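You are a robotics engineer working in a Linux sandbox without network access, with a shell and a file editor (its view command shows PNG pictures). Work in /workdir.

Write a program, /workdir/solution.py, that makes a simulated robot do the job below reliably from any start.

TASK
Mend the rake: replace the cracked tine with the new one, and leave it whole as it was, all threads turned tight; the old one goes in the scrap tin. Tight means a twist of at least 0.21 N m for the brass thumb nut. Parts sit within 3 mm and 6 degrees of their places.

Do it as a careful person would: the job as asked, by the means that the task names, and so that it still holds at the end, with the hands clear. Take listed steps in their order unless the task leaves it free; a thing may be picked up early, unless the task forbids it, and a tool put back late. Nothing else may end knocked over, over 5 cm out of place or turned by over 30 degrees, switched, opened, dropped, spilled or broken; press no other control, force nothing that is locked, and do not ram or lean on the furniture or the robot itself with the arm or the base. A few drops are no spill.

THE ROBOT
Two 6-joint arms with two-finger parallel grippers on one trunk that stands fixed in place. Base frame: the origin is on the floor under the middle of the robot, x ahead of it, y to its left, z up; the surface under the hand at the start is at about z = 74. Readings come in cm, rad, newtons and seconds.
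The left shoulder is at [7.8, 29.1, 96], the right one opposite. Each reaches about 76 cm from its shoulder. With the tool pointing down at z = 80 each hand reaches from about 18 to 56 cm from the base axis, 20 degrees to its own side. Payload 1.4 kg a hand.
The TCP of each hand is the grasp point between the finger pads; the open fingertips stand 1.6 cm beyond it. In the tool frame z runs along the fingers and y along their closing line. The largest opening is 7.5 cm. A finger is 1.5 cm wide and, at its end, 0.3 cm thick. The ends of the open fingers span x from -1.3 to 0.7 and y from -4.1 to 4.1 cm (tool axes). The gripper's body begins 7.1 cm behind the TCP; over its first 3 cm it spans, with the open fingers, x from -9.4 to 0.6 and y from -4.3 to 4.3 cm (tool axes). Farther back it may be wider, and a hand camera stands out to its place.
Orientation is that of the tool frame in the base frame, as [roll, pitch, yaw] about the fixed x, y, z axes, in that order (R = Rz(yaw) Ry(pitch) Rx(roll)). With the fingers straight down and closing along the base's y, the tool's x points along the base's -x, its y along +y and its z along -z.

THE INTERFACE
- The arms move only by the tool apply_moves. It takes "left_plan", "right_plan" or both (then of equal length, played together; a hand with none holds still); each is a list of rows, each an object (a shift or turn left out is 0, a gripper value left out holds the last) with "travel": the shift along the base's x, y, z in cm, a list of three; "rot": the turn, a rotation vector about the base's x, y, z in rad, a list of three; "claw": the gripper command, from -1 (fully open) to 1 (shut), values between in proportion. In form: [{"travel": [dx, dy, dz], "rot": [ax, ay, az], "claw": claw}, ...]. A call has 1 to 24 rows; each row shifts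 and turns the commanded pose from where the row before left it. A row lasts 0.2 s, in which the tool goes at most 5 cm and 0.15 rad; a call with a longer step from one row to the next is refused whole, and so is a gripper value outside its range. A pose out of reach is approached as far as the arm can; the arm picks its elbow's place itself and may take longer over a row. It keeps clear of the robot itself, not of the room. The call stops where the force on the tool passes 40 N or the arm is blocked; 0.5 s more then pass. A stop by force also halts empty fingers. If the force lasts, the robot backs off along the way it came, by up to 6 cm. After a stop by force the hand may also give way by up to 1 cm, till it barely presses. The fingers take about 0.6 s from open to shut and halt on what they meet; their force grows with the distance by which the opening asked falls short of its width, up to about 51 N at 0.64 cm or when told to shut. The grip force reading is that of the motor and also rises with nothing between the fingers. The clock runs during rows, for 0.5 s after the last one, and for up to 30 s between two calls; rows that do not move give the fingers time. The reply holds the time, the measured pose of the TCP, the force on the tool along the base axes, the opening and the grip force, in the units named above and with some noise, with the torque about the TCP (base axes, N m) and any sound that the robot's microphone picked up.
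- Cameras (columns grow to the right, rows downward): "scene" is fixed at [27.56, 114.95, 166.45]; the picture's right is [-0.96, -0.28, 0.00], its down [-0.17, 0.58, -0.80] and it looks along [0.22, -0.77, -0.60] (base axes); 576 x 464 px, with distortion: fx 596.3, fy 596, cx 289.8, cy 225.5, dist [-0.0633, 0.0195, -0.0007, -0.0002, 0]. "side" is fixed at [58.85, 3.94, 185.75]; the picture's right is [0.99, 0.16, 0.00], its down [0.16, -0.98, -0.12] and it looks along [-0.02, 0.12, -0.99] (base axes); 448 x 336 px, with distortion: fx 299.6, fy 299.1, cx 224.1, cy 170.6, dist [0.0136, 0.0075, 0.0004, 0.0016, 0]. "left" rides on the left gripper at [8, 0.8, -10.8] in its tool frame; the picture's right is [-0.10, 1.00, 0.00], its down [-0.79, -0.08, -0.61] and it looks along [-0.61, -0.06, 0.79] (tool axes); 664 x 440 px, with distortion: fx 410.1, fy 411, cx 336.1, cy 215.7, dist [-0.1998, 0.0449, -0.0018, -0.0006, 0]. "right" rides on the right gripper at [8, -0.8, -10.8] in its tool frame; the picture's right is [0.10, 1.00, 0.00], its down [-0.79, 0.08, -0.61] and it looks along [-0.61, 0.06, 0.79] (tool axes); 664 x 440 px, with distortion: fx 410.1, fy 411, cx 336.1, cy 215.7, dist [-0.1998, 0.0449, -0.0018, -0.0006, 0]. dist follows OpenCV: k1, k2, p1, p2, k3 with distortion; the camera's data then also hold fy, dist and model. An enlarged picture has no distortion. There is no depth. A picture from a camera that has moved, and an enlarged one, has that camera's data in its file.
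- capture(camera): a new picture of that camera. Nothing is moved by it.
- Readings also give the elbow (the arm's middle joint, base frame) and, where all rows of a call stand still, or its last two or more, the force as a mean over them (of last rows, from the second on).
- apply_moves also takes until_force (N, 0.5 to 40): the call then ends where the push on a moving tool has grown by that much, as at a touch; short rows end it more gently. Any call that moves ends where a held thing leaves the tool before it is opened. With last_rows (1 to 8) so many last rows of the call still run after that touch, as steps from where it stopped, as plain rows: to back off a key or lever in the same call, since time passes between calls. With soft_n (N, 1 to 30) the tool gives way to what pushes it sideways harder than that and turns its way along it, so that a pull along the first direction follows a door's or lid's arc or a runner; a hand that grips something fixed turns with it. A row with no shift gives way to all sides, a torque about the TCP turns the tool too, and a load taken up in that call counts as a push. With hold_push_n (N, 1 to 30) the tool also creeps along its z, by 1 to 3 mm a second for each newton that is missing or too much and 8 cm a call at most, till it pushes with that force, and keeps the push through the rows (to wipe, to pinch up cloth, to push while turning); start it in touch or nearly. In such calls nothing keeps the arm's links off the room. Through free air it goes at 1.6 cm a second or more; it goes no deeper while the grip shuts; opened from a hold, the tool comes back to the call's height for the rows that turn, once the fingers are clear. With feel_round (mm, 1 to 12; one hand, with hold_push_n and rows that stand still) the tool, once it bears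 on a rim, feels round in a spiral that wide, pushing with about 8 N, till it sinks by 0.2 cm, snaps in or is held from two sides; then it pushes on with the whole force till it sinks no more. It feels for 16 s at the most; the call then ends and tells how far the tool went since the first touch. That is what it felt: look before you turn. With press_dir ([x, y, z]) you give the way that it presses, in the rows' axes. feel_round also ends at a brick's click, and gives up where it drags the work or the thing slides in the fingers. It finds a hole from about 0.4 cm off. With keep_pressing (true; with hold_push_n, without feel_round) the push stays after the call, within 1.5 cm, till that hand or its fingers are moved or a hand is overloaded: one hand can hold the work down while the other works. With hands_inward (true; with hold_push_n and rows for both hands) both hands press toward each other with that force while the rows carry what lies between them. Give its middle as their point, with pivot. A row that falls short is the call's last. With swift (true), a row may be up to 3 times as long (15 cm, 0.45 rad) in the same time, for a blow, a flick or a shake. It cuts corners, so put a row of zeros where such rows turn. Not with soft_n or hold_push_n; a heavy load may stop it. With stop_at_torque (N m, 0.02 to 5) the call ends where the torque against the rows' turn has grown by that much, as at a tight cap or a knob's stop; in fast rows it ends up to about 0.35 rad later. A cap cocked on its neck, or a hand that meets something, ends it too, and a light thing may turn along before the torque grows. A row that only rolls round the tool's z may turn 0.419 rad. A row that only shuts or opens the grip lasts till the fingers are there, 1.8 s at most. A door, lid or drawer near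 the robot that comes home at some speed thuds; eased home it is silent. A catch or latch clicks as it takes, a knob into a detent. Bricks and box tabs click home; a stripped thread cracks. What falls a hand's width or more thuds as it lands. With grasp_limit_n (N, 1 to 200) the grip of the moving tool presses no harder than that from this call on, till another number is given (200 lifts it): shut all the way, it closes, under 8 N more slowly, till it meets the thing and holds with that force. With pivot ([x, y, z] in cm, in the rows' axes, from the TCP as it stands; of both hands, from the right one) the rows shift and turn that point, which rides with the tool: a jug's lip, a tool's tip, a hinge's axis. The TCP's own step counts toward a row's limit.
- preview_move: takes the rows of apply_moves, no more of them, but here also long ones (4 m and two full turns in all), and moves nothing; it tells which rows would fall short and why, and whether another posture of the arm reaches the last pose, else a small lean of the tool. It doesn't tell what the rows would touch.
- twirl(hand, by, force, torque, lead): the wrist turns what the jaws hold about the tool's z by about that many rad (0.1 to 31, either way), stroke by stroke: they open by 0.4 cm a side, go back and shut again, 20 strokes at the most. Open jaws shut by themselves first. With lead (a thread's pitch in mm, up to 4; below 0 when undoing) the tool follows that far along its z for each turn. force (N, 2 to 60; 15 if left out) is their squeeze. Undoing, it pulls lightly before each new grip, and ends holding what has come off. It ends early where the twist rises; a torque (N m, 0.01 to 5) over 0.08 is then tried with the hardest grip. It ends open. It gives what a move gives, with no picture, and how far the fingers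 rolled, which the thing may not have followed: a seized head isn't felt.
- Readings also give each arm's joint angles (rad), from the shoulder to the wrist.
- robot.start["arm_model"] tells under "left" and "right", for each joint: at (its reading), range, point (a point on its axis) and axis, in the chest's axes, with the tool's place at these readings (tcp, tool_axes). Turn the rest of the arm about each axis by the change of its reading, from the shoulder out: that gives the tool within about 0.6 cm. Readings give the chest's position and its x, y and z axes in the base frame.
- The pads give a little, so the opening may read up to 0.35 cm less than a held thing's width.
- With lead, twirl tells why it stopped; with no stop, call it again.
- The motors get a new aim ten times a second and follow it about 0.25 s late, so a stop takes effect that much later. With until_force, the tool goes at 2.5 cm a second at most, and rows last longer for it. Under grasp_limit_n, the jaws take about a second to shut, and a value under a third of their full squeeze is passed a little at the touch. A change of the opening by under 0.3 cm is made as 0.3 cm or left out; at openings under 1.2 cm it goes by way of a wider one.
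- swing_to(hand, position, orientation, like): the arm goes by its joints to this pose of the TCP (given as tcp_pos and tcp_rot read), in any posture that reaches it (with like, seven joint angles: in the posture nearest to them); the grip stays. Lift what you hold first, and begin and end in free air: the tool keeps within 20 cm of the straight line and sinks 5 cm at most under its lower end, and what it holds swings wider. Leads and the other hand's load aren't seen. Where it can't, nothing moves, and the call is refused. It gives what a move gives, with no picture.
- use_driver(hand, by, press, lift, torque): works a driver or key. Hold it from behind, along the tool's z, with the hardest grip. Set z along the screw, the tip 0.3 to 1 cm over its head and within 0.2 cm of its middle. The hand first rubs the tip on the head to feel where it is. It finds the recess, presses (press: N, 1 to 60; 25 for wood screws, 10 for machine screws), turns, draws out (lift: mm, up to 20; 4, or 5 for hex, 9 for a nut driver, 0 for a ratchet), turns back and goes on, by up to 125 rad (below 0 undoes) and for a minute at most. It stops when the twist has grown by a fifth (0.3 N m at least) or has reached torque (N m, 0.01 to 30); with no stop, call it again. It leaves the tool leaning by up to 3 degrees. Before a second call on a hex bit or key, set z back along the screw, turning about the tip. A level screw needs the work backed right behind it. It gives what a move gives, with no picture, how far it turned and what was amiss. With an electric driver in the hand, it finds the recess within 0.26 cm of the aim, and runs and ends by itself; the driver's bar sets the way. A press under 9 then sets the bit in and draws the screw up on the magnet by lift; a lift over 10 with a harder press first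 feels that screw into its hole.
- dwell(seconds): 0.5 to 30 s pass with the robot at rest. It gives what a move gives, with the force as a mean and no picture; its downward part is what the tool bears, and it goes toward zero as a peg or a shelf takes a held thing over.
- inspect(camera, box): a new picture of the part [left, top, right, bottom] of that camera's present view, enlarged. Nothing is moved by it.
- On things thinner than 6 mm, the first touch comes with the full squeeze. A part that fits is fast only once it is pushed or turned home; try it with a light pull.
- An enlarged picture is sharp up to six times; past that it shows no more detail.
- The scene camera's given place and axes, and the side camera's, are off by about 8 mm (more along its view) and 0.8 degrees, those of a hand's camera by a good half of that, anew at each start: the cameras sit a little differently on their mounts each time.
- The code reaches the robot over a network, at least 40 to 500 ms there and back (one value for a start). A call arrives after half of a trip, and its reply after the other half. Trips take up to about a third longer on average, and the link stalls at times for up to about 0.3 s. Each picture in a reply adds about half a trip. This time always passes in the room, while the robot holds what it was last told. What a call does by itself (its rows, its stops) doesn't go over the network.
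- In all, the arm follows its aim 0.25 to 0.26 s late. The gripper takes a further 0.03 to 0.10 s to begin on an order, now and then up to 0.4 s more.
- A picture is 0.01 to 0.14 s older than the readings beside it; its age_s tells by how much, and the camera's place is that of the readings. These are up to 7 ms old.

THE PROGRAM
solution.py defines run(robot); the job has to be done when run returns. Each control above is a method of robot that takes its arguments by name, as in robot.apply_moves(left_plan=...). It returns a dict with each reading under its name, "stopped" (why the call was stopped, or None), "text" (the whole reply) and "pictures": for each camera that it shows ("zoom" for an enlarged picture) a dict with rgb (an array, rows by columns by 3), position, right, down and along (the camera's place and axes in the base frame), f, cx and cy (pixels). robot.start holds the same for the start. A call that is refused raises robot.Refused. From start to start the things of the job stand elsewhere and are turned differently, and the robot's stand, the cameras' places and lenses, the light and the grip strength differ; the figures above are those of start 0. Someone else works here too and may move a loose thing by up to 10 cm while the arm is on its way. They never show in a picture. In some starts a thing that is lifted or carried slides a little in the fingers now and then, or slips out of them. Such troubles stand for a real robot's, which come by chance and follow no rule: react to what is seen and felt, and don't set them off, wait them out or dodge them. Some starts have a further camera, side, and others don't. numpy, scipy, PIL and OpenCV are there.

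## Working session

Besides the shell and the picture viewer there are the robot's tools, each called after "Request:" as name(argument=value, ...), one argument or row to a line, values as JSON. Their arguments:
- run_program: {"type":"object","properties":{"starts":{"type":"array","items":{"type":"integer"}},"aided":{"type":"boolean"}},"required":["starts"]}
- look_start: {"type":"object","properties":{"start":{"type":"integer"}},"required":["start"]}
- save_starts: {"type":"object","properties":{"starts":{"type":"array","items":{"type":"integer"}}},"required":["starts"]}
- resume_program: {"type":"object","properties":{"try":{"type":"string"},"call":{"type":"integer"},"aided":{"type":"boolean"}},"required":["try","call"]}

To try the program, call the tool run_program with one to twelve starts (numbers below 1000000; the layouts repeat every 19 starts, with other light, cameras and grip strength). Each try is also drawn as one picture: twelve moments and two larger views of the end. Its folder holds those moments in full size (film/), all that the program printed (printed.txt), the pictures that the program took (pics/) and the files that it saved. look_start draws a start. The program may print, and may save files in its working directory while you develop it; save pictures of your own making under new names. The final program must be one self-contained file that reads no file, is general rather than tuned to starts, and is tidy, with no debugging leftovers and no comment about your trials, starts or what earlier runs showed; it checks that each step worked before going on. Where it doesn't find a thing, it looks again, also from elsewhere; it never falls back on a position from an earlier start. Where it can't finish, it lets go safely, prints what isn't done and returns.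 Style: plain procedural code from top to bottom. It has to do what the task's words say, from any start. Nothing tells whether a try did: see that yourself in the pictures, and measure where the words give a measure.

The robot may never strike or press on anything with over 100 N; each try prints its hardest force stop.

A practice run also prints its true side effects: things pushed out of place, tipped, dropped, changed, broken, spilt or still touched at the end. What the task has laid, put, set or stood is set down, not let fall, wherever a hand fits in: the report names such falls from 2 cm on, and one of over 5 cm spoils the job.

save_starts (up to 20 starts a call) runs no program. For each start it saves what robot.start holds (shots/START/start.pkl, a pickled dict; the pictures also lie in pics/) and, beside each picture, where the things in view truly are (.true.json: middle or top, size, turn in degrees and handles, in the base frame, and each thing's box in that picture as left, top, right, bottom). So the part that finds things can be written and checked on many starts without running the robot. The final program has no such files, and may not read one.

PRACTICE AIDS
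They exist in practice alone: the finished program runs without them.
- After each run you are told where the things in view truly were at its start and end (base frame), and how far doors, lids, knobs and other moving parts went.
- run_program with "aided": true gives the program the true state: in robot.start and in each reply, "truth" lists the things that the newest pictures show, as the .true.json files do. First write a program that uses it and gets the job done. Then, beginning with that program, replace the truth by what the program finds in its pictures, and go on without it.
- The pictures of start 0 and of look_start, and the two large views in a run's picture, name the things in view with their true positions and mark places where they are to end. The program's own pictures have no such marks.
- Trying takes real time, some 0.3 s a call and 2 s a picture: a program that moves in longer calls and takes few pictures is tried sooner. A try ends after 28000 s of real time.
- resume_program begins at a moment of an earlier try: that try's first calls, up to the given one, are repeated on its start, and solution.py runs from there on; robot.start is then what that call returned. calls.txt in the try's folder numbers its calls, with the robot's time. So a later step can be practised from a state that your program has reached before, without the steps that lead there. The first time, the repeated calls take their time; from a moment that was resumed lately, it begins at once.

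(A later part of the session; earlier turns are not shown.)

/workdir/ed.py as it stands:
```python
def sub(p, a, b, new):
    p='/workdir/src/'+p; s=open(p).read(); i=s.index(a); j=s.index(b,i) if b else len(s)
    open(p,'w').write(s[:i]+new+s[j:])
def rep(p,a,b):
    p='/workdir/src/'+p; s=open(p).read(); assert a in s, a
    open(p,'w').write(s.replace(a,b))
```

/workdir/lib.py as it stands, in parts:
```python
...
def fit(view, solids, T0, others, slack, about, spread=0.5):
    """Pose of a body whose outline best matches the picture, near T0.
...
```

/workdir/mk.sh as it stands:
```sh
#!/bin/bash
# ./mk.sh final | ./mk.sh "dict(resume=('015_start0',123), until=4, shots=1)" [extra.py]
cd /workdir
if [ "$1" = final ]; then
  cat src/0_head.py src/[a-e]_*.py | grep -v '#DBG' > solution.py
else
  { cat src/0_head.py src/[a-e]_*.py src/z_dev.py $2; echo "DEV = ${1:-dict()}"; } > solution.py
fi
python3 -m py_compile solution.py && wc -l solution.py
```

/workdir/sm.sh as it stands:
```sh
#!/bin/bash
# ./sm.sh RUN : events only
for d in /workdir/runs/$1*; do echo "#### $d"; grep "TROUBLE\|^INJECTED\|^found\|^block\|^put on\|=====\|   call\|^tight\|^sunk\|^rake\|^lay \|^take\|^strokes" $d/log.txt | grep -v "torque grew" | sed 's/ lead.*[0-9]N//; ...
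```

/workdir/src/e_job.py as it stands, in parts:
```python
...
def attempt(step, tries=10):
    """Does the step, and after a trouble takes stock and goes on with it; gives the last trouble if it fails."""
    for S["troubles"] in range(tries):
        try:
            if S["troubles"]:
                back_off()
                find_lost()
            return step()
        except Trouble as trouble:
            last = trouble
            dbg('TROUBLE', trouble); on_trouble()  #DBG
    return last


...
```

```bash
cd /workdir && cat src/c_arm.py
```

```text
# ---------------------------------------------------------------- where the hands truly are

HANDS = ("left", "right")
SIDE = {"left": 1, "right": -1}
# The readings miss the tool's true pose by offsets (cm, rad) of these sizes: lasting and passing ones in the joints,
# one in the place taken for the rake, and one in the camera's seat. Each sight of the rake tells more about them.
OFFSETS = np.repeat([0.027, 0.003, 0.8, 0.009, 0.1, 0.005], [6, 6, 3, 3, 3, 3])
PASSING = np.arange(24) // 6 == 1


def arm_of(start, hand):
    model = start["arm_model"][hand]
    real = np.flatnonzero(np.any(model["axis"], axis=1))
    chest, T = frame(start["chest position"]), frame(model["tcp"])
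    chest[:3, :3], T[:3, :3] = (Rotation.from_matrix(np.transpose(axes)).as_matrix()
                                for axes in (start["chest axes"], model["tool_axes"]))
    low, high = np.array(model["range"])[real].T
    low[[2, 4]] = 0.68, 0.2  # with its elbow straighter, the arm reads its own friction as a great force
    return dict(real=real, at=np.array(model["at"])[real], low=low, high=high, tool=chest @ T,
                axis=unit(np.array(model["axis"])[real]) @ chest[:3, :3].T, point=carry(chest, model["point"])[real],
                offsets=np.zeros(24), doubt=np.diag(OFFSETS ** 2), sighted=np.zeros(6))


def arm_poses(arm, joints):
    """For rows of joint angles: the tool's poses, the joints' axes and points on them."""
    T = np.tile(np.eye(4), (len(joints), 1, 1))
    axes, points = [], []
    for axis, point, angle in zip(arm["axis"], arm["point"], (joints - arm["at"]).T):
        axes.append(T[:, :3, :3] @ axis)
        points.append(T[:, :3, :3] @ point + T[:, :3, 3])
        link = np.tile(np.eye(4), (len(joints), 1, 1))
        link[:, :3, :3] = Rotation.from_rotvec(np.outer(angle, axis)).as_matrix()
        link[:, :3, 3] = point - link[:, :3, :3] @ point
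        T = T @ link
    return T @ arm["tool"], np.stack(axes, 1), np.stack(points, 1)


def solve(hand, poses):
    """Joint angles for the poses, and how far (rad) they keep from their limits: below zero is out of reach."""
    arm, poses = S["arm"][hand], offset(poses, -S["error"][hand])
    joints = np.tile(np.r_[arm["at"][:-1], 0], (len(poses), 1))
    for _ in range(25):
        T, axes, points = arm_poses(arm, joints)
        left = np.c_[(poses - T)[:, :3, 3] / 25, turn_of(poses @ inv(T))]
        J = np.concatenate([np.cross(axes, T[:, None, :3, 3] - points) / 25, axes], 2)
        change = np.linalg.solve(J @ J.transpose(0, 2, 1) + 0.003 * np.eye(6), J @ left[..., None])[..., 0]
        joints = np.clip(joints + np.clip(change, -0.4, 0.4), arm["low"], arm["high"])
    return joints, np.minimum(joints - arm["low"], arm["high"] - joints).min(1) - 5 * np.linalg.norm(left, axis=1)


def levers(arm, joints):
    """For rows of joint angles: how each of the offsets shifts and turns the tool."""
    T, axes, points = arm_poses(arm, joints)
    at, own = T[:, None, :3, 3], T[:, :3, :3].transpose(0, 2, 1)
    none, fixed = 0 * own, 0 * own + np.eye(3)
    shifts = [np.cross(axes, at - points)] * 2 + [fixed, np.cross(fixed, at - (45, 0, BENCH)), own, none]
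    return np.dstack([np.hstack(shifts), np.hstack([axes, axes, none, fixed, none, own])])


def errors(hand, joints):
    return S["arm"][hand]["offsets"] @ levers(S["arm"][hand], joints)


def joint_angles(hand):
    return np.array(S["now"][hand + "_joint angles"])[S["arm"][hand]["real"]]


def note_errors():
    S["error"] = {hand: errors(hand, joint_angles(hand)[None])[0] for hand in HANDS}


def lapse(hand):
    """Forgets the passing offsets, the more the farther the arm has moved since its last sight of the rake."""
    arm, joints = S["arm"][hand], joint_angles(hand)
    kept = np.where(PASSING, 0.9 * np.exp(-8 * np.sum((joints - arm["sighted"]) ** 2)), 1)
    arm.update(offsets=kept * arm["offsets"], sighted=joints,
               doubt=np.outer(kept, kept) * arm["doubt"] + np.diag((1 - kept ** 2) * OFFSETS ** 2))
    note_errors()


def learn(hand, joints, change, info):
    """Takes in that the tool's error at these joint angles was seen to differ by that much, with that certainty."""
    arm = S["arm"][hand]
    lever = levers(arm, joints[None])[0]
    link = arm["doubt"] @ lever
    arm["offsets"] = arm["offsets"] + link @ np.linalg.solve(lever.T @ link, change)
    arm["doubt"] = arm["doubt"] - link @ np.linalg.solve(np.eye(6) + info @ lever.T @ link, info @ link.T)
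    note_errors()


def reading(hand):
    T = frame(S["now"][hand + "_tcp_pos"])
    T[:3, :3] = Rotation.from_euler("xyz", S["now"][hand + "_tcp_rot"]).as_matrix()
    return T


def tool(hand):
    return offset(reading(hand), S["error"][hand])


def as_read(hand, poses):
    """What the readings will be with the tool truly at these poses."""
    return offset(poses, -errors(hand, solve(hand, poses)[0]))


# ---------------------------------------------------------------- moving the arms

FRICTION = np.array([0.1, 0.1, 0.25])
MOST_LEAD = np.array([0.5, 0.5, 1.6, 0.03, 0.03, 0.03])
STILL = [{}, {}]


def call(name, **arguments):
    try:
        reply = getattr(S["robot"], name)(**arguments)
    except S["robot"].Refused as refusal:
        raise Trouble(str(refusal))
    if "left_tcp_pos" in reply:
        S["now"] = reply
        note_errors()
    return reply


def opening(hand):
    return S["now"][hand + "_grip_width"]


def lead(hand):
    """How far the commanded pose lies ahead of the tool."""
    return difference(reading(hand), S["aim"][hand])


def claw(width):
    return {"claw": float(np.clip(1 - width / 3.75, -1, 1))}


def rows_along(poses, step=2.5, turn=0.14):
    rows = []
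    for A, B in zip(poses, poses[1:]):
        x = difference(A, B)
        n = int(max(np.linalg.norm(x[:3]) / step, np.linalg.norm(x[3:]) / turn)) + 1
        rows += [{"travel": x[:3] / n, "rot": x[3:] / n}] * n
    return rows


def play(hand, rows, **options):
    """Runs the rows, keeps track of the commanded pose, and notices a stop or a lost load."""
    steps = np.array([[*row.get("travel", (0, 0, 0)), *row.get("rot", (0, 0, 0))] for row in rows], float)
    grain = np.repeat([0.01, 0.001], 3)
    steps = np.diff((steps.cumsum(0) / grain).round() * grain, axis=0, prepend=0).round(3)
    rows = [dict(row, travel=step[:3].tolist(), rot=step[3:].tolist()) for row, step in zip(rows, steps)]
    for i in range(0, len(rows), 24):
        reply = call("apply_moves", **{hand + "_plan": rows[i:i + 24]}, **options)
        for step in steps[i:i + 24]:
            S["aim"][hand] = offset(S["aim"][hand], step)
        short = "out of reach" in reply["text"]
        if reply["stopped"] or short:
            S["aim"][hand] = reading(hand)
        thing = held(hand)
        if thing and opening(hand) < thing["shut"] + 0.3:
            thing.update(place="lost", T=tool(hand) @ thing["grip"])
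            raise Trouble("the %s slipped out of the fingers" % thing["name"])
        if reply["stopped"] and "stop_at_torque" in options:
            break
        if reply["stopped"] or short:
            raise Trouble(reply["stopped"] or "a pose was out of reach")
    return reply


def move(hand, *poses, step=2.5):
    play(hand, rows_along([S["aim"][hand], *as_read(hand, poses)], step))


def shift(hand, by, step=1.0):
    play(hand, rows_along([np.eye(4), frame(by)], step))


def steer(hand, x):
    """Moves the commanded pose on by the offset x, but never far ahead of the tool."""
    ahead = np.clip(lead(hand) + x, -MOST_LEAD - abs(x), MOST_LEAD + abs(x))
    play(hand, rows_along([S["aim"][hand], offset(reading(hand), ahead)], 0.6, 0.05) + STILL)


def miss(hand, T, point):
    return carry(T, point) - carry(tool(hand), point)


def home_in(hand, T, point=(0, 0, 0), within=0.08, angle=0.02, tries=10):
    """Creeps on against the joints' friction till the point (tool axes) is where the pose T has it.

    Where the tool comes to bear on something a little short of that, it settles for that height.
    """
    before = np.full(3, np.inf)
    for n in range(tries):
        if lead(hand)[2] < -0.9 and -0.6 < miss(hand, T, point)[2] < 0:
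            T = raised(T, 0.05 - miss(hand, T, point)[2])
            relax(hand)
        way, turn = miss(hand, T, point), turn_of(T @ inv(tool(hand)))
        turn *= np.linalg.norm(turn) > angle and n < tries - 3
        off = np.abs(way) > within * np.array([1, 1, 1.5])
        off[2] &= way[2] > 0 or lead(hand)[2] > -0.9
        if not off.any() and not turn.any():
            break
        stuck = off & (np.abs(way - before) < 0.3 * np.abs(way))
        push = 0.8 * way * (1, 1, off[2]) + stuck * np.sign(way) * FRICTION - np.cross(turn, tool(hand)[:3, :3] @ point)
        steer(hand, np.r_[push, turn])
        before = way
        show(hand, '     home', miss(hand, T, point), np.degrees(turn))  #DBG
    if np.linalg.norm(miss(hand, T, point)) > 1.0:
        raise Trouble("the hand did not get to its place")


def lower(hand, T, point, push=0.6, fine=False):
    """Lowers the point (tool axes) toward its place at T till the tool lags by push; gives the height left."""
    lag = -0.8
    for _ in range(50):
        way, turn = miss(hand, T, point), turn_of(T @ inv(tool(hand)))
        if lag > push or way[2] > 1.0:
            break
        step = 0.25 if fine and lag < 0.2 and lag > -0.1 else np.clip(-way[2] / 3, 0.4, 0.9)
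        steer(hand, np.r_[0.7 * way[:2] * (lag < 0.2), -step, 0.4 * turn])
        sunk = miss(hand, T, point)[2] - way[2]
        lag = 0 if sunk > 0.6 * step else lag + step - sunk
        show(hand, '    lower', step, sunk, lag, miss(hand, T, point))  #DBG
    return -miss(hand, T, point)[2]


def relax(hand):
    """Takes the pressure off whatever the tool bears on."""
    play(hand, rows_along([S["aim"][hand], reading(hand)], 0.6))


# ---------------------------------------------------------------- reach and clearance

def obstacles(but=None):
    return np.vstack([np.zeros(3)] + [carry(T, skin(s)) for solids, T in bodies(but) for s in solids])


def clearance(solids, poses, points, floor):
    """The least gap that the solids keep at these poses from the points, the robot's stand and (thrice) the floor."""
    gap, own = 3.0, corners(solids)
    for T in poses:
        near, ends = carry(inv(T), points), carry(T, own)
        near = near[((near > own.min(0) - gap) & (near < own.max(0) + gap)).all(1)]
        gap = min(gap, 3 * (ends[:, 2].min() - floor), np.maximum(ends[:, 0] - 18.5, ends[:, 2] - 91).min())
        for s in solids:
            close = near[((near - s["middle"]) ** 2).sum(1) < (s["radius"] + 1.5) ** 2]
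            gap = distance(s, close).min(initial=gap)
    return gap


def choose(hands, costs, poses, solids, room, but=None):
    """The best hand and option, or None. Each option has a cost and a few poses to reach with room for the solids.

    After a trouble the costs are shuffled a little, so that another way gets its turn.
    """
    if not len(poses):
        return None
    poses, points, ranked, best = np.array(poses), obstacles(but), [], None
    costs = costs + 0.7 * S["troubles"] * S["dice"].random(len(costs))
    for rank, hand in enumerate(hands):
        margins = solve(hand, poses.reshape(-1, 4, 4))[1].reshape(len(poses), -1).min(1)
        ranked += [(cost + 2 * rank + 15 * max(0, 0.25 - margin), hand, n)
                   for n, (cost, margin) in enumerate(zip(costs, margins)) if margin > 0.04]
    for cost, hand, n in sorted(ranked):
        if best and cost >= best[0]:
            break
        gap = clearance(solids, poses[n], points, BENCH - 0.35)
        cost += 8 * max(0, room - gap)
        if gap > 0.05 and (not best or cost < best[0]):
            best = cost, hand, n
    return best and best[1:]


def rest_pose(hand):
    return grasp_pose((30, 38 * SIDE[hand], 94), -15 * SIDE[hand], 10)


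def glide(hand, goal):
    """Goes to the goal by an even turn of the joints, as low as the things in between allow."""
    start, thing, points = tool(hand), held(hand), obstacles()
    solids = hand_model(round(opening(hand), 1)) + (placed(thing["model"], thing["grip"]) if thing else [])
    lowest, routes = min(start[2, 3], goal[2, 3]), []
    for level in lowest + np.array([0, 1, 2, 3, 4.5, 6, 8, 10, 12, 15, 18]):
        ends = [raised(T, max(0, level - T[2, 3])) for T in (start, goal)]
        joints = solve(hand, ends)[0]
        joints = np.linspace(*joints, int(np.abs(joints[1] - joints[0]).max() / 0.045) + 3)
        route = offset(arm_poses(S["arm"][hand], joints)[0], errors(hand, joints))
        routes.append((clearance(solids, route, points, BENCH + 2.3), route))
        if routes[-1][0] > 1.2:
            break
    route = max(routes, key=lambda r: r[0])[1]
    sag = np.clip(lead(hand)[2], 0, 1.2) if thing else 0
    move(hand, *raised(np.array([*route, goal]), sag), step=2.5 if thing else 4)


def park(hand):
    if np.linalg.norm(miss(hand, rest_pose(hand), np.zeros(3))) > 5:
        glide(hand, rest_pose(hand))


def travel(hand, goal):
    park(HANDS[1 - HANDS.index(hand)])
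    S["busy"] = hand
    glide(hand, goal)
```

```bash
cd /workdir && cat src/d_look.py
```

```text
# ---------------------------------------------------------------- looking

def camera_pose(pic):
    T = frame(pic["position"])
    T[:3, :3] = Rotation.from_matrix(np.transpose([pic["right"], pic["down"], pic["along"]])).as_matrix()
    return T


def picture(hand, points=None, margin=0.0):
    """A view through the hand's camera, enlarged round the points if some are given."""
    lens = dict(S["lens"][hand], T=tool(hand) @ S["camera"][hand])
    size, zoom = np.array(lens["rgb"].shape[1::-1]), 1
    if points is not None:
        pixels = project(lens, points)
        border = margin * lens["f"][0] / np.linalg.norm(points.mean(0) - lens["T"][:3, 3])
        zoom = min(5, *size / (np.ptp(pixels, axis=0) + 2 * border))
    if zoom < 1.25:
        pic = call("capture", camera=hand)["pictures"][hand]
    else:
        half = size / zoom / 2
        middle = np.clip((pixels.min(0) + pixels.max(0)) / 2, half, size - half)
        part = np.r_[middle - half, middle + half].astype(int).tolist()
        pic = call("inspect", camera=hand, box=part)["pictures"]["zoom"]
    return make_view(pic, offset(camera_pose(pic) @ inv(S["mount"][hand]), S["error"][hand]) @ S["camera"][hand])


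def own_body(hand, view, but=None):
    """The parts of the hand, and its load, that stand in its camera's view."""
    T, thing = view["T"] @ inv(S["camera"][hand]), held(hand)
    load = [(thing["model"], T @ thing["grip"])] if thing and thing is not but else []
    return [(fingers(round(opening(hand), 1), 0.1) + [PALM], T)] + load


def calibrate(hand):
    """Finds where the camera really sits on the hand, from the outline of the open fingers."""
    model = fingers(opening(hand))
    view = picture(hand, carry(tool(hand), [(x, y, z) for x, z in ((0.6, 1.6), (-2, -1)) for y in (-4.5, 4.5)]), 1.0)
    view["T"] = S["mount"][hand]
    found = fit(view, model + [PALM], np.eye(4), [], [0.4] * 3 + [0.005] * 3, view["T"][:3, 3], 1.2)
    S["camera"][hand] = inv(found["T"]) @ view["T"]
    return found["share"] > 0.6


def locate(hand):
    """Corrects the hand's pose by what its camera shows of the rake's head and its tines; gives that view."""
    lapse(hand)
    view = picture(hand)
    arm, joints, seen_from = S["arm"][hand], joint_angles(hand), view["T"] @ inv(S["camera"][hand])
    model, others = HEAD, own_body(hand, view)
    for thing in S["things"]:
        if thing["place"] == "rake" and thing["colour"] == "orange":
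            model = model + placed(thing["model"], inv(S["rake"]) @ thing["T"])
        elif thing["place"] in ("rake", "loose"):
            others.append((thing["model"], thing["T"]))
    lever, best = levers(arm, joints[None])[0], dict(share=0.45)
    for doubt, least in ((arm["doubt"], 25), (arm["doubt"] + 0.15 * np.diag(OFFSETS ** 2), 80)):
        spread = lever.T @ doubt @ lever
        found = fit(view, model, S["rake"], others, inv(spread), seen_from[:3, 3], 2.5 * np.sqrt(spread.max()))
        note_sight(hand, seen_from, found, np.sqrt(spread.diagonal()))  #DBG
        if found["count"] > least and found["share"] > best["share"] + 0.1:
            best = dict(found, doubt=doubt)
        if found["share"] > 0.75:
            break
    if "T" not in best:
        return view
    correction, arm["doubt"] = S["rake"] @ inv(best["T"]), best["doubt"]
    learn(hand, joints, difference(seen_from, correction @ seen_from), best["info"])
    return dict(view, T=correction @ view["T"])


def look_at(point, hands, far=False, heading=0):
    """Brings one of the hands' cameras over the point and gives that hand; None if they can't get there."""
    angles = [(yaw, lean) for yaw in range(-90, 91, 15) for lean in (0, 10, 20, 30, 40)]
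    poses = [grasp_pose(point, yaw, lean, (-6.2, 0, 21) if far else (-2.4, 0, 13)) for yaw, lean in angles]
    costs = [abs(yaw - heading) / 60 + abs(lean - 10) / 20 for yaw, lean in angles]
    choice = choose(hands, costs, [[T] for T in poses], hand_model(7.5), 1.4)
    if not choice:
        return None
    hand, n = choice
    travel(hand, poses[n])
    if not held(hand) and opening(hand) < 7:
        play(hand, [claw(7.5)])
    return hand


def nearer_first(point):
    return HANDS if point[1] > 0 else HANDS[::-1]


def overviews(near):
    """Views of the bench: first from where the cameras are, then from one place after another."""
    yield picture(S["busy"])
    for camera in S["fixed cameras"]:
        pic = call("capture", camera=camera)["pictures"][camera]
        yield make_view(pic, camera_pose(pic))
    points = [np.array([x, y, BENCH]) for x in (32, 44, 56) for y in (-28, -10, 10, 28)]
    for point in sorted(points, key=lambda point: np.linalg.norm(point - near)):
        hand = look_at(point, nearer_first(point), far=True)
        if hand:
            yield picture(hand)


def coloured(view, colour):
    """Where the picture has that colour, judged against the colour of the bench."""
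    tone = cv2.GaussianBlur(view["tones"], (0, 0), 0.8)
    pixels = project(view, np.mgrid[25:62, -40:40, BENCH:BENCH + 1].reshape(3, -1).T).astype(int)
    wood = tone[tuple(pixels[in_picture(view, pixels)].T[::-1])]
    wood = wood[wood[:, 1] + wood[:, 2] > 0.25]
    light, red, yellow = (tone - np.median(wood if len(wood) > 20 else tone.reshape(-1, 3), 0)).transpose(2, 0, 1)
    return {"orange": (red > 0.3) & (yellow > 0.1) & (light > -0.45), "brass": (yellow > 0.4) & (red < 0.3),
            "red": (red > 0.35) & (yellow < 0.1), "green": red < -0.45,
            "grey": (red < -0.13) & (yellow < -0.25) & (light > -0.35)}[colour].astype(np.uint8)


def blobs(view, kind, known=()):
    """Patches on the bench that have the colour and about the size of that kind of thing."""
    mask = coloured(view, kind["colour"])
    for solids, T in known:
        mask[cv2.dilate(silhouette(view, solids, T), np.ones((7, 7))) > 0] = 0
    mask = cv2.morphologyEx(cv2.morphologyEx(mask, cv2.MORPH_OPEN, np.ones((2, 2))), cv2.MORPH_CLOSE, np.ones((3, 3)))
    count, labels, stats, centres = cv2.connectedComponentsWithStats(mask)
    found = []
    for n in np.flatnonzero(stats[:, 4] > 8)[1:]:
        spot = on_level(view, centres[n], BENCH + kind["middle"][2])
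        area = stats[n, 4] * (np.linalg.norm(spot - view["T"][:3, 3]) / view["f"][0]) ** 2
        if 19 < spot[0] < 70 and abs(spot[1]) < 55 and kind["area"][0] < area < kind["area"][1]:
            found.append(dict(mask=labels == n, centre=centres[n], spot=spot, area=area))
    return sorted(found, key=lambda blob: -blob["area"])


def lookalikes(thing):
    return [(t["model"], t["T"]) for t in S["things"]
            if t is not thing and t["colour"] == thing["colour"] and t["place"] in ("rake", "loose")]


def resting_poses(view, thing, blob):
    """Poses in which the thing could fill the patch: for each way of lying, the best heading and the best opposite."""
    found = []
    for tilt, roll in thing["rests"]:
        tries = []
        for heading in [0] if thing["spins"] is ROUND and tilt % 180 == 0 else range(0, 360, 10):
            T = at_rest(thing, heading, tilt, roll)
            centre = carry(T, thing["middle"])
            for level in BENCH + np.array([0, 1.8, 4.3]):
                pose = frame(on_level(view, blob["centre"], level + centre[2]) - centre) @ T
                mask = silhouette(view, thing["model"][:2] if thing["seat"] is not None else thing["model"], pose) > 0
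                tries.append((np.count_nonzero(mask & blob["mask"]) / np.count_nonzero(mask | blob["mask"]), pose))
        tries.sort(key=lambda t: -t[0])
        found += tries[:1] + [t for t in tries if (tilt or roll) and t[1][:3, 1] @ tries[0][1][:3, 1] < 0][:1]
    return [T for overlap, T in found if overlap > max(0.25, 0.6 * max(t[0] for t in found))]


def match(hand, thing, guesses, slack, spread, axes=np.eye(3), about=None):
    """The best fit of the thing to a close-up, near one of the guesses."""
    view = picture(hand, np.vstack([carry(T, corners(thing["model"])) for T in guesses]), 0.6 + spread)
    others, turn = own_body(hand, view, thing) + bodies(thing), np.kron(np.eye(2), axes)
    prior = turn @ np.diag(1 / np.square(slack)) @ turn.T
    fits = [fit(view, thing["model"], T, others, prior, carry(T, about or thing["middle"]), spread) for T in guesses]
    return max(fits, key=lambda found: found["merit"])


def believable(thing, found):
    return found["merit"] > thing["merit"] - 0.015 * S["troubles"]


def measure(hand, thing, *arguments, **options):
    """The thing's pose as match gives it; None if it isn't there."""
    found = match(hand, thing, *arguments, **options)
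    return found["T"] if believable(thing, found) else None


def recognise(hand, thing):
    """Looks for the thing on its seat, if it was last near it, and among the patches of its colour."""
    view, best = locate(hand), dict(merit=0.0)
    if thing["seat"] is not None and thing["T"] is not None and off_seat(thing)[0] < 4:
        perches = [raised(thing["seat"], height) for height in np.arange(0, thing["clear"] - 0.8, 0.7)]
        best = match(hand, thing, perches, [0.2, 0.2, 0.4, 0.08, 0.08, 0.03], 0.7)
    for blob in blobs(view, thing, lookalikes(thing) + own_body(hand, view))[:4]:
        guesses = resting_poses(view, thing, blob) if best["merit"] < thing["merit"] + 0.15 else []
        if guesses:
            slack = [1.5, 1.5, 1.0] + [0.15 if len(guesses) > 1 else 0.04] * 2 + [0.15]
            best = max(best, match(hand, thing, guesses, slack, 1.0), key=lambda found: found["merit"])
    if believable(thing, best):
        note_pose(thing, best["T"])
    return believable(thing, best)


def likely_spots(thing):
    near = S["rake"][:3, 3]
    if thing["T"] is not None:
        near = np.r_[middle(thing)[:2], BENCH + 1.5]
        yield near
    for view in overviews(near):
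        yield from (blob["spot"] for blob in blobs(view, thing, lookalikes(thing))[:4])


def find(thing, hands=None):
    """Finds a thing, where it was last seen or else anywhere on the bench; gives the hand that sees it."""
    thing["place"], looked = "lost", []
    for spot in likely_spots(thing):
        if all(np.linalg.norm(spot - other) > 3 for other in looked):
            looked.append(spot)
            for heading in (0, -45 * np.sign(spot[1])):
                hand = look_at(spot, hands or nearer_first(spot), thing["spins"] is not ROUND, heading)
                if hand and recognise(hand, thing):
                    dbg('found', thing['name'], thing['place'], off_truth(thing))  #DBG
                    return hand
    raise Trouble("the %s is nowhere to be seen" % thing["name"])


def look_again(hand, thing):
    """Measures a thing anew from close by; tells whether it is about where it was."""
    T = measure(hand, thing, [thing["T"]], [0.6, 0.6, 0.4, 0.05, 0.05, 0.06], 0.9)
    if T is None:
        thing["place"] = "lost"
    else:
        note_pose(thing, T)
    return T is not None


def visit(thing, hands):
    """Looks whether the thing still lies where it was, and finds it if it doesn't."""
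    hand = look_at(middle(thing), hands)
    if not (hand and look_again(hand, thing)):
        find(thing)


def look_at_load(hand):
    """Measures how the thing lies in the fingers now."""
    thing, T = held(hand), tool(hand)
    for doubt, slides in ((1, [0]), (3, np.linspace(-1.5, 1.5, 7))):
        slack = [0.3 * doubt, 0.12, 0.3 * doubt, 0.025, 0.08 * doubt, 0.025]
        guesses = [frame(slide * np.cross(T[:3, 1], UP)) @ T @ thing["grip"] for slide in slides]
        found = measure(hand, thing, guesses, slack, 0.6 * doubt, T[:3, :3])
        if found is not None:
            thing["grip"] = inv(tool(hand)) @ found
            return True
    return False


def free_spot(hand, thing):
    """A pose on a bare stretch of the bench before the rake, turned so that a hand can get at the thing there."""
    round_ = thing["spins"] is ROUND
    wanted = carry(S["rake"], thing["aside"])
    size = np.ptp(corners(thing["model"]), axis=0)
    size = (size[[size.argmax()] * 2] if round_ else size[1::-1]) + 4.6
    for away in ((0, 0), (-7, 0), (0, 12), (-7, 12), (0, -12), (-7, -12)):
        centre = wanted + (away[0], away[1] * SIDE[hand], 0)
        if not look_at(centre, [hand], far=True):
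            continue
        view = locate(hand)
        cells = centre + np.mgrid[-14:14:0.2, -26:26:0.2, 0:1].transpose(1, 2, 3, 0)[:, :, 0]
        pixels, patch = project(view, cells), np.ones((5, 5))
        tone = cv2.medianBlur(sample(view, "tones", 0.8, pixels), 5)
        rough = cv2.blur((cv2.dilate(tone, patch) - cv2.erode(tone, patch)).max(2), (5, 5))
        view["hidden"] = sum(silhouette(view, *body) for body in bodies() + own_body(hand, view))
        rough[~in_picture(view, pixels) | (sample(view, "hidden", 0.8, pixels) > 0.3) | (cells[..., 0] < 24)] = 1
        worst = cv2.dilate(rough, np.ones((size / 0.2).astype(int)), borderValue=1)
        cost = np.linalg.norm(cells - wanted, axis=2) + 100 * np.maximum(0, worst - 0.2)
        best = np.unravel_index(cost.argmin(), cost.shape)
        dbg('free spot', cells[best], worst[best]); save_map(rough, worst)  #DBG
        if worst[best] < 0.3 + 0.03 * S["troubles"]:
            x, y, _ = cells[best] - S["arm"][hand]["point"][0]
            return frame(cells[best]) @ spin(90 + round_ * np.degrees(np.arctan2(y, x)))
    raise Trouble("there is no room on the bench for the %s" % thing["name"])


def find_block(hand, tine):
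    """Places the block in which the tine stands, by its row of dark holes."""
    view, foot = picture(hand), frame(np.r_[tine["T"][:2, 3], BENCH])
    row = [(x, 0, 2) for x in np.arange(3, 17, 1.5)]
    poses = [foot @ spin(heading) for heading in range(360)]
    light = sample(view, "tones", 1.5, project(view, np.array([carry(T, row) for T in poses])))[..., 0]
    contrast = np.clip(light[:, 1::2] - light[:, ::2], -0.2, 0.2).sum(1)
    dbg('block', contrast.max(), contrast.argmax(), carry(poses[contrast.argmax()], (7.5, 0, 1)), [t['centre'] for t in S.get('truth', []) if t['name'] == 'tine block'])  #DBG
    if contrast.max() > 0.35:
        note_pose(add_thing("tine block", BLOCK), poses[contrast.argmax()])


# ---------------------------------------------------------------- finding the rake

WHOLE_RAKE = sum([placed(NUT["model"], T) for T in NUT_SEATS] + [placed(TINE["model"], T) for T in TINE_SEATS],
                 HEAD + placed(BAR["model"], BAR_SEAT))


def rake_guesses(view):
    """Poses of the rake that pairs of brass nuts, with the green head between them, suggest."""
    nuts = [on_level(view, blob["centre"], BENCH + 5.4) for blob in blobs(view, NUT)[:12]]
    green, ranked = coloured(view, "green"), []
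    for a, b in combinations(sorted(nuts, key=lambda p: p[1]), 2):
        T = frame(np.r_[(a + b)[:2] / 2, BENCH]) @ spin(np.degrees(np.arctan2(a[0] - b[0], b[1] - a[1])))
        if abs(np.linalg.norm(a - b) - 20) < 4:
            ranked.append((green[silhouette(view, HEAD[:2], T) > 0].mean(), T))
    return [T for share, T in sorted(ranked, key=lambda r: -r[0]) if share > 0.05]


def sight_rake(hand, guess):
    """The tool's pose in the rake's axes, seen from that hand's side of it; None if the rake isn't there."""
    for yaw, lean, ahead in ((50, 30, 4), (35, 25, 2), (60, 35, 6)):
        travel(hand, guess @ grasp_pose(4 * UP, -yaw * SIDE[hand], lean, (-ahead, 0, 24)))
        if not calibrate(hand):
            continue
        view = picture(hand)
        for T in rake_guesses(view)[:2]:
            found = fit(view, WHOLE_RAKE, T, own_body(hand, view), [2, 2, 2, 0.07, 0.07, 0.07], T[:3, 3], 1.5)
            if found["share"] > 0.55:
                return dict(seen=inv(found["T"]) @ tool(hand), read=reading(hand), joints=joint_angles(hand),
                            info=found["info"] / 4)
    return None


def find_rake():
    """Places the rake where both hands' views of it agree best with their readings."""
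    for view in overviews((45, 0, BENCH)):
        for guess in rake_guesses(view)[:1]:
            sights = [sight_rake(hand, guess) for hand in HANDS]
            if all(sights):
                seen, read = (np.array([sight[key][:3, 3] for sight in sights]) for key in ("seen", "read"))
                R = spin(np.angle(complex(*(read[0] - read[1])[:2]) / complex(*(seen[0] - seen[1])[:2]), deg=True))
                S["rake"] = frame(np.r_[(read - carry(R, seen)).mean(0)[:2], BENCH]) @ R
                for hand, sight in zip(HANDS, sights):
                    learn(hand, sight["joints"], difference(sight["read"], S["rake"] @ sight["seen"]), sight["info"])
                dbg('rake', S['rake'][:3, 3], np.degrees(turn_of(S['rake'])), [np.r_[e[:3], np.degrees(e[3:])] for e in S['error'].values()])  #DBG
                return
    raise Trouble("the rake is nowhere to be seen")


def face_rake():
    """Brings a hand's camera before the rake's head; gives the hand and its view."""
    hand = look_at(carry(S["rake"], (0, 0, 5)), sorted(HANDS[::-1], key=lambda hand: bool(held(hand))))
    if not hand:
        raise Trouble("no hand gets to the rake")
    return hand, locate(hand)


def orange_tines():
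    """For each hole of the head, whether a sound, orange tine stands in it."""
    view = face_rake()[1]
    view["orange"] = coloured(view, "orange")
    shafts = carry(S["rake"], [[(0, y, z) for z in np.linspace(5, 8.5, 12)] for y in HOLES])
    return sample(view, "orange", 0.8, project(view, shafts)).mean(1) > 0.4


def check_tines():
    """Measures how each of the tines in the head stands, and finds those that have left it."""
    hand = face_rake()[0]
    for tine in S["tines"]:
        if tine["place"] == "rake":
            leaning = [nudged(tine["seat"], np.array([0, 0, 0.3, x, y, 0]), carry(tine["seat"], (0, 0, 1.2)))
                       for x in (-0.2, 0.2) for y in (-0.2, 0.2)]
            for guesses in ([tine["seat"]], leaning):
                T = measure(hand, tine, guesses, [0.1, 0.1, 0.2, 0.1, 0.1, 0.02], 0.9, about=(0, 0, 1.2))
                if T is not None:
                    note_pose(tine, T)
                    break
            else:
                tine["place"] = "lost"
            dbg('   tine', tine['place'], seated(tine), off_truth(tine))  #DBG
            if seated(tine):
                tine["T"] = tine["seat"]
    find_lost()


def find_lost():
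    for thing in S["things"]:
        if thing["place"] == "lost":
            find(thing)
```

```bash
cd /workdir && W=200 ./sm.sh 035_start32 | head -80; cat src/z_dev.py
```

```text
#### /workdir/runs/035_start32
===== put the keeper bar back
found keeper bar loose 
TROUBLE no hand gets hold of the keeper bar
found keeper bar loose 
found right nut loose 
found left nut loose 
TROUBLE no hand gets hold of the keeper bar
found keeper bar loose 
found right nut loose 
found left nut loose 
take keeper bar left 4.99 ([43.94 9.77 76.30] yaw -89.88 lean 28.77)
put on keeper bar left ([49.71 6.03 79.73] yaw -89.85 lean 20.45)
   call 636 apply_moves stopped in row 15 (left hand): the held thing left the tool
TROUBLE the keeper bar slipped out of the fingers
found keeper bar loose 
TROUBLE no hand gets hold of the keeper bar
found keeper bar loose 
found right nut loose 
found left nut loose 
TROUBLE no hand gets hold of the keeper bar
found keeper bar loose 
found right nut loose 
found left nut loose 
TROUBLE no hand gets hold of the keeper bar
found keeper bar loose 
found right nut loose 
found left nut loose 
take keeper bar left 0.00 ([42.39 12.38 75.65] yaw -88.11 lean 28.03)
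put on keeper bar left ([49.71 6.15 79.25] yaw -89.85 lean 28.31)
sunk c829 t1524 [49.87 6.03 79.33] (0 0) 0.02 [-0.10 0.02 -0.02] 


# ---- development aids
import pickle, os, sys, time
np.set_printoptions(precision=2, suppress=True, linewidth=250)
LOG = open('log.txt', 'w')
def fmt(a):
    if isinstance(a, (float, np.floating)): return '%.2f' % a
    if isinstance(a, (list, tuple)): return '(' + ' '.join(fmt(x) for x in a) + ')'
    if isinstance(a, np.ndarray): return '[' + ' '.join('%.2f' % x for x in a.ravel()) + ']'
    return str(a)
def dbg(*a):
    print(' '.join(fmt(x) for x in a), file=LOG); LOG.flush()
CNT = [0]
LAST = []
def overlay(tag, view, found=None):
    CNT[0] += 1
    img = view['rgb'][..., ::-1].copy()
    if found is not None and found['count']:
        u = project(view, carry(found['T'], LAST[0]['at']))
        for p, m in zip(u, LAST[1]):
            cv2.circle(img, (int(p[0]*16), int(p[1]*16)), 12, (255,255,0) if m else (255,0,255), -1, cv2.LINE_AA, 4)
    cv2.imwrite('n%03d_%s.jpg' % (CNT[0], tag.replace(' ','_')), img)
    if found is not None:
        dbg('      [%d %s] share %.2f n %d x' % (CNT[0], tag, found['share'], found['count']), found['x'][:3], np.degrees(found['x'][3:]))
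_fit = fit
SHOTS = []
def fit(view, solids, T0, *a, **k):
    found = _fit(view, solids, T0, *a, **k)
    f = sys._getframe(1)
    while f.f_code.co_name in ('measure', 'match', '<listcomp>'): f = f.f_back
    overlay(f.f_code.co_name, view, found)
    if DEV.get('shots'):
        pickle.dump(dict(tag=f.f_code.co_name, solids=solids, T0=T0, args=a, T=found['T'], truth=S.get('truth'), view={k: view[k] for k in ('T','f','c','dist','rgb')}), open('s%03d.pkl' % CNT[0], 'wb'))
    return found
def save_map(rough, worst):
    CNT[0] += 1
    cv2.imwrite('n%03d_map.jpg' % CNT[0], np.vstack([cv2.applyColorMap(np.clip(m[::-1, ::-1]*600,0,255).astype(np.uint8), cv2.COLORMAP_JET) for m in (rough, worst)]))
def angles(T):
    return T[:3, 3], 'yaw', np.degrees(np.arctan2(-T[0, 1], T[1, 1])), 'lean', np.degrees(np.arccos(-T[2, 2]))
TRUE = {'right nut': ('brass thumb nut', .85), 'left nut': ('brass thumb nut', .85), 'new tine': ('tine', 4), 'tine': ('tine', 4), 'cracked tine': ('cracked tine', 4), 'keeper bar': ('keeper bar', .4), 'scrap tin': ('scrap tin', 1.5)}
def off_truth(thing):
    if not thing or not S.get('truth'): return ''
    name, z = TRUE[thing['name']]
    T = tool(thing['place']) @ thing['grip'] if thing['place'] in HANDS else thing['T']
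    c = carry(T, (0, 0, z))
    ts = [t for t in S['truth'] if t['name'] == name]
    if not ts: return 'unseen'
    t = min(ts, key=lambda t: np.linalg.norm(np.array(t['centre']) - c))
    if S.get('true rake') is not None and S['rake'] is not None:
        c = carry(S['true rake'] @ inv(S['rake']), c)
    return '{true %s yaw %s tilt %s err %s tilt %.0f age %d}' % (t['centre'], t['yaw'], t['tilt'], fmt(c - t['centre']), np.degrees(np.arccos(min(1, T[2, 2]))), S['calls'] - S['truth at'])
_call = call
def dropped(k):
    """Fault injection: opens the fingers somewhere along the rows."""
    hand = 'left' if 'left_plan' in k else 'right'
    thing, rows = held(hand), k[hand + '_plan']
    if not thing or not DEV.get('drop') or S.get('drops', 0) >= DEV.get('most', 3): return None
    if DEV.get('only') and not any(o in thing['name'] for o in DEV['only']): return None
    for i, row in enumerate(rows):
        way = np.linalg.norm(row['travel'])
        if RNG.random() < DEV['drop'] * min(way, 1.5) / (60 if 'bar' in thing['name'] else 30): break
    else: return None
    S['drops'] = S.get('drops', 0) + 1
    part = [dict(r) for r in rows[:i + 3]]
    part[i].update(claw(thing['width'] + 1.0))
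    r = _call('apply_moves', **{hand + '_plan': part})
    aim = S['aim'][hand]
    for row in part: aim = offset(aim, np.r_[row['travel'], row['rot']])
    x = difference(aim, reading(hand))
    r = _call('apply_moves', **{hand + '_plan': [dict(travel=x[:3].round(2).tolist(), rot=x[3:].round(3).tolist(), **claw(thing['shut'])), {}, {}]})
    S['calls'] += 1
    dbg('INJECTED DROP', thing['name'], carry(tool(hand) @ thing['grip'], thing['middle']), opening(hand))
    return dict(r, stopped='the held thing left the tool')
def call(name, **k):
    r = (name == 'apply_moves' and dropped(k)) or _call(name, **k)
    S['calls'] = S.get('calls', 0) + 1
    if r.get('truth') and r.get('pictures'): S['truth'], S['truth at'] = r['truth'], S['calls']
    extra = [l for l in r['text'].split('\n') if 'left_tcp_pos' in r and not l.startswith(('left_','right_','chest','time_s','left joints','right joints', 'stops so far'))]
    if extra or r['stopped']: dbg('   call', S['calls'], name, r['stopped'], [e for e in extra if e != r['stopped']])
    return r
RNG = np.random.default_rng()
def show(hand, tag='', *more):
    r = S['now']
    if DEV.get('peek') and S.get('truth') and not tag.startswith('  '):
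        pass
    dbg(tag, 'c%d t%.0f' % (S.get('calls',0), r['time_s']), tool(hand)[:3,3], 'lead', lead(hand)[:3], 'F', r[hand+'_contact_force'], 'Tz', r[hand+'_torque'][2], 'w', opening(hand), '%.0fN' % r[hand+'_finger_force'], *more)
def keep():
    dbg('KEEP at call', S.get('calls', 0), 'cpu %.0f' % time.process_time())
    pickle.dump({k: v for k, v in S.items() if k not in ('robot', 'trouble')}, open('state%d.pkl' % S.get('calls', 0), 'wb'))
SIGHTS = []
def note_sight(hand, seen_from, found, doubt):
    SIGHTS.append(dict(hand=hand, read=reading(hand), joints=S['now'][hand + '_joint angles'], before=S['error'][hand].copy(), true=S['rake'] @ inv(found['T']) @ seen_from,
        info=found['info'], share=found['share'], count=found['count'], doubt=doubt, load=(held(hand) or {}).get('name'), arm=S['arm'][hand], lead=lead(hand), n=CNT[0], force=S['now'][hand + '_contact_force']))
    pass
def on_trouble():
    keep()
_begin = begin
def begin(robot):
    if DEV.get('resume'):
        S.update(pickle.load(open('/workdir/runs/%s/state%d.pkl' % DEV['resume'], 'rb')))
        S['robot'] = robot
        for t in S['things']:
            t.update({'right nut': NUT, 'left nut': NUT, 'new tine': TINE, 'tine': TINE, 'cracked tine': CRACKED_TINE, 'keeper bar': BAR, 'scrap tin': TIN, 'tine block': BLOCK}[t['name']])
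            t.setdefault('misses', 0)
        S['drops'] = 0
        S['step'] = DEV.get('step', S['step'])
        return
    _begin(robot)
    S['troubles'] = 0
    S['calls'] = 0
    if robot.start.get('truth'):
        S['truth'], S['truth at'] = robot.start['truth'], 0
        S['true rake'] = frame((49.5, [t for t in S['truth'] if t['name'] == 'keeper bar'][0]['centre'][1], 74))
_attempt = attempt
def attempt(step, *a):
    if DEV.get('resume') and any(t['place'] == 'lost' for t in S['things']) and not S.get('resumed'):
        S['resumed'] = True
        S['troubles'] = 1; back_off(); find_lost()
    return _attempt(step, *a)
def skip_step(n, what):
    if n < S.get('step', 0) or n >= DEV.get('until', 99):
        if n == DEV.get('until', 99): S['step'] = n; keep()
        return True
    S['step'] = n
    dbg('=====', what); keep()
    return False
def peek(hand, tag, thing=None):
    thing = thing or held(hand)
    v = picture(hand, carry(tool(hand), [(-2,-2,-1),(2,2,3)]), 0.5); overlay(tag, v)
    show(hand, tag, off_truth(thing))
```

```bash
cd /workdir && grep -n -B6 -E "^found keeper bar" runs/035_start32/log.txt | cut -c1-220 | head -90; grep -n -E "^drag|^pressing|^dragged" runs/035_start32/log.txt | cut -c1-220
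```

```text
11-      [9 recognise] share 0.20 n 48 x [0.07 -0.29 0.13] [0.40 -3.40 0.22]
12-      [10 recognise] share 0.16 n 37 x [-0.04 -0.11 -0.35] [0.80 1.68 0.68]
13-      [11 recognise] share 0.12 n 28 x [-0.11 -0.10 -0.44] [3.76 3.81 -0.33]
14-      [12 recognise] share 0.15 n 24 x [0.17 -0.25 0.07] [-0.14 6.34 2.59]
15-      [13 recognise] share 0.93 n 79 x [0.36 -0.36 -0.87] [-0.03 -1.32 0.27]
16-      [14 recognise] share 0.28 n 65 x [0.24 0.72 0.34] [1.84 -5.10 1.12]
17:found keeper bar loose {true [44.1, 4.4, 75.6] yaw -90.0 tilt 90 err [1.39 -0.53 -0.89] tilt 59 age 0}
--
34-      [20 recognise] share 0.25 n 61 x [-0.44 -0.55 0.18] [-5.97 -0.49 -2.81]
35-      [21 recognise] share 0.31 n 73 x [-0.38 -0.85 0.10] [-4.72 -0.97 -2.60]
36-      [22 recognise] share 0.69 n 145 x [0.02 -1.37 -0.26] [-0.43 -2.11 0.94]
37-      [23 recognise] share 0.19 n 43 x [0.17 0.45 -0.11] [1.01 -5.91 2.02]
38-      [24 recognise] share 0.68 n 141 x [0.36 -1.51 -0.74] [-0.75 22.86 0.82]
39-      [25 recognise] share 0.40 n 30 x [0.19 0.55 0.11] [-1.76 -3.97 0.16]
40:found keeper bar loose {true [44.2, 4.5, 75.0] yaw -89.0 tilt 19 err [0.12 0.03 -0.12] tilt 32 age 0}
--
98-      [63 recognise] share 0.24 n 52 x [0.37 0.01 -0.58] [-0.16 0.92 0.15]
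99-      [64 recognise] share 0.20 n 43 x [-0.13 -0.09 -0.08] [0.26 1.48 1.03]
100-      [65 recognise] share 0.74 n 161 x [-0.17 0.04 -0.21] [-0.08 8.95 0.09]
101-      [66 recognise] share 0.22 n 47 x [0.74 1.38 -0.23] [0.61 0.65 0.75]
102-      [67 recognise] share 0.53 n 114 x [0.52 0.01 -0.78] [-0.05 7.98 0.10]
103-      [68 recognise] share 0.47 n 36 x [-0.14 0.08 0.05] [-0.42 -2.02 -0.22]
104:found keeper bar loose {true [44.2, 8.7, 74.9] yaw -90.0 tilt 21 err [0.07 0.03 0.04] tilt 21 age 0}
--
164-      [107 recognise] share 0.29 n 75 x [-0.13 -0.59 -0.65] [1.87 -19.84 7.83]
165-      [108 recognise] share 0.30 n 75 x [-0.17 -0.52 -0.41] [-2.07 -1.51 -2.23]
166-      [109 recognise] share 0.69 n 141 x [-0.00 -0.67 -0.39] [-0.77 3.21 2.51]
167-      [110 recognise] share 0.28 n 55 x [0.41 -1.50 -0.46] [8.23 -7.09 7.25]
168-      [111 recognise] share 0.43 n 94 x [0.17 -0.89 -0.53] [1.86 18.01 4.63]
169-      [112 recognise] share 0.20 n 15 x [-0.06 -0.02 0.00] [3.29 -2.20 -0.28]
170:found keeper bar loose {true [43.4, 6.7, 74.9] yaw -88.0 tilt 15 err [0.21 0.07 -0.14] tilt 27 age 0}
--
202-      [124 recognise] share 0.15 n 38 x [-0.31 -0.36 -0.29] [-1.34 -8.63 -1.70]
203-      [125 recognise] share 0.20 n 48 x [-0.52 -0.06 0.21] [-1.06 3.98 -1.06]
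204-      [126 recognise] share 0.39 n 78 x [0.30 0.70 -0.64] [-3.97 -15.86 0.46]
205-      [127 recognise] share 0.53 n 113 x [-0.02 0.35 -0.73] [-0.01 13.68 3.24]
206-      [128 recognise] share 0.25 n 55 x [-0.09 -0.14 0.51] [2.31 2.75 4.18]
207-      [129 recognise] share 0.79 n 59 x [0.26 -0.28 -0.62] [-0.92 3.28 2.17]
208:found keeper bar loose {true [43.1, 7.9, 74.4] yaw -87.0 tilt 0 err [-0.16 -0.57 0.58] tilt 93 age 0}
--
266-      [167 recognise] share 0.25 n 62 x [-0.85 -0.09 1.06] [-1.23 -6.13 -4.56]
267-      [168 recognise] share 0.25 n 61 x [-0.57 0.01 0.08] [0.91 4.17 -1.66]
268-      [169 recognise] share 0.54 n 116 x [-0.02 0.32 -0.76] [-0.39 13.57 2.76]
269-      [170 recognise] share 0.39 n 79 x [0.29 0.64 -0.64] [-3.38 -16.21 0.70]
270-      [171 recognise] share 0.44 n 97 x [0.68 0.34 -0.67] [0.29 2.07 2.96]
271-      [172 recognise] share 0.75 n 59 x [0.12 -0.05 -0.48] [-0.85 1.31 2.10]
272:found keeper bar loose {true [43.1, 8.0, 74.4] yaw -87.0 tilt 0 err [-0.04 -0.03 0.03] tilt 0 age 0}
--
332-      [210 recognise] share 0.31 n 78 x [-0.88 0.11 0.38] [1.71 -0.06 2.11]
333-      [211 recognise] share 0.32 n 78 x [-0.07 -0.44 -0.61] [-5.26 1.43 0.19]
334-      [212 recognise] share 0.78 n 166 x [0.13 -0.40 -0.72] [0.51 -29.36 1.89]
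335-      [213 recognise] share 0.53 n 115 x [0.05 -0.40 -0.76] [-0.28 16.42 1.93]
336-      [214 recognise] share 0.41 n 93 x [0.74 -0.43 -0.67] [0.46 4.56 2.32]
337-      [215 recognise] share 0.73 n 59 x [-0.08 -0.26 -0.16] [-0.16 1.37 1.83]
338:found keeper bar loose {true [42.2, 11.2, 74.4] yaw -88.0 tilt 0 err [0.02 0.02 0.01] tilt 0 age 0}
18:drag keeper bar left 6.12 ([45.06 4.62 77.85] yaw -60.00 lean 10.00) [-2.50 4.33 0.00]
26:pressing c553 t1044 [45.82 4.52 78.74] lead [-0.91 0.29 -1.50] F (-1.70 1.70 4.20) Tz 0.01 w 0.00 41N [-0.81 0.11 -0.89]
27:dragged c554 t1048 [41.63 10.58 77.12] lead [0.06 -0.11 0.14] F (2.80 -2.10 0.00) Tz 0.00 w 0.00 42N [3.46 -5.99 0.73]
80:drag keeper bar left 5.52 ([45.00 4.66 77.44] yaw 30.00 lean 30.00) [0.00 5.00 0.00]
90:pressing c592 t1121 [45.06 4.73 77.42] lead [-0.14 -0.07 -1.45] F (0.30 -2.00 6.90) Tz 0.06 w 0.00 44N [-0.07 -0.07 0.02]
91:dragged c593 t1124 [45.29 9.29 77.50] lead [-0.38 1.92 -1.50] F (-3.30 -3.90 5.50) Tz 0.08 w 0.00 44N [-0.33 -4.53 -0.05]
182:drag keeper bar left -0.96 ([44.27 7.34 77.20] yaw -0.00 lean 30.00) [-2.50 4.33 0.00]
194:pressing c667 t1260 [44.63 7.14 76.51] lead [-0.32 0.08 -1.35] F (-2.40 1.40 5.40) Tz 0.00 w 0.00 44N [-0.38 0.21 0.68]
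195:dragged c668 t1263 [42.54 11.81 76.10] lead [-1.50 1.07 -0.91] F (3.50 -3.20 1.10) Tz -0.03 w 0.00 43N [1.67 -4.41 1.07]
248:drag keeper bar left -5.79 ([42.53 7.86 77.96] yaw -0.00 lean 30.00) [-2.50 4.33 0.00]
258:pressing c707 t1330 [42.57 7.89 76.79] lead [-0.05 -0.21 -0.01] F (0.20 0.70 0.90) Tz -0.04 w 0.00 41N [-0.04 -0.03 1.17]
259:dragged c708 t1333 [39.17 13.44 76.50] lead [0.07 -0.11 0.31] F (1.30 -1.10 -1.10) Tz -0.02 w 0.00 40N [3.36 -5.60 1.46]
312:drag keeper bar left -5.98 ([42.46 8.47 76.20] yaw -0.00 lean 30.00) [-2.50 4.33 0.00]
324:pressing c748 t1402 [43.34 8.12 75.92] lead [-0.93 0.43 -1.70] F (-2.80 1.40 7.00) Tz -0.02 w 0.00 44N [-0.92 0.35 0.26]
325:dragged c749 t1405 [41.84 12.26 75.94] lead [-2.70 1.95 -1.69] F (2.10 -3.30 3.10) Tz 0.04 w 0.00 44N [0.52 -3.71 0.20]
```

```bash
cd /workdir && cp -r src old/src_035 && python3 - <<'E'
from ed import *
rep('d_look.py','''    """The best fit of the thing to a close-up, near one of the guesses."""''','''    """The best fit of the thing to a close-up, near one of the guesses; lying rolled over counts against a fit."""''')
rep('d_look.py','''    return max(fits, key=lambda found: found["merit"])


def believable''','''    return max(fits, key=lambda found: found["merit"] - 0.1 * abs(found["T"][2, 1]))


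def believable''')
rep('e_job.py','''        except Trouble as trouble:
            last = trouble''','''        except (Trouble, ValueError, cv2.error) as trouble:
            last = trouble''')
E
./mk.sh final && awk 'length>120' solution.py | wc -l; grep -n -i -E "dbg|show\(|open\(|pickle|truth|DEV|keep\(\)|LAST" solution.py; python3 -m pyflakes solution.py 2>&1 | head; cp solution.py lib.py
```

```text
1686 solution.py
0
498:# The readings miss the tool's true pose by offsets (cm, rad) of these sizes: lasting and passing ones in the joints,
566:    """Forgets the passing offsets, the more the farther the arm has moved since its last sight of the rake."""
970:    """Looks for the thing on its seat, if it was last near it, and among the patches of its colour."""
995:    """Finds a thing, where it was last seen or else anywhere on the bench; gives the hand that sees it."""
1636:    """Does the step, and after a trouble takes stock and goes on with it; gives the last trouble if it fails."""
1644:            last = trouble
1645:    return last
python3.13: No module named pyflakes
```

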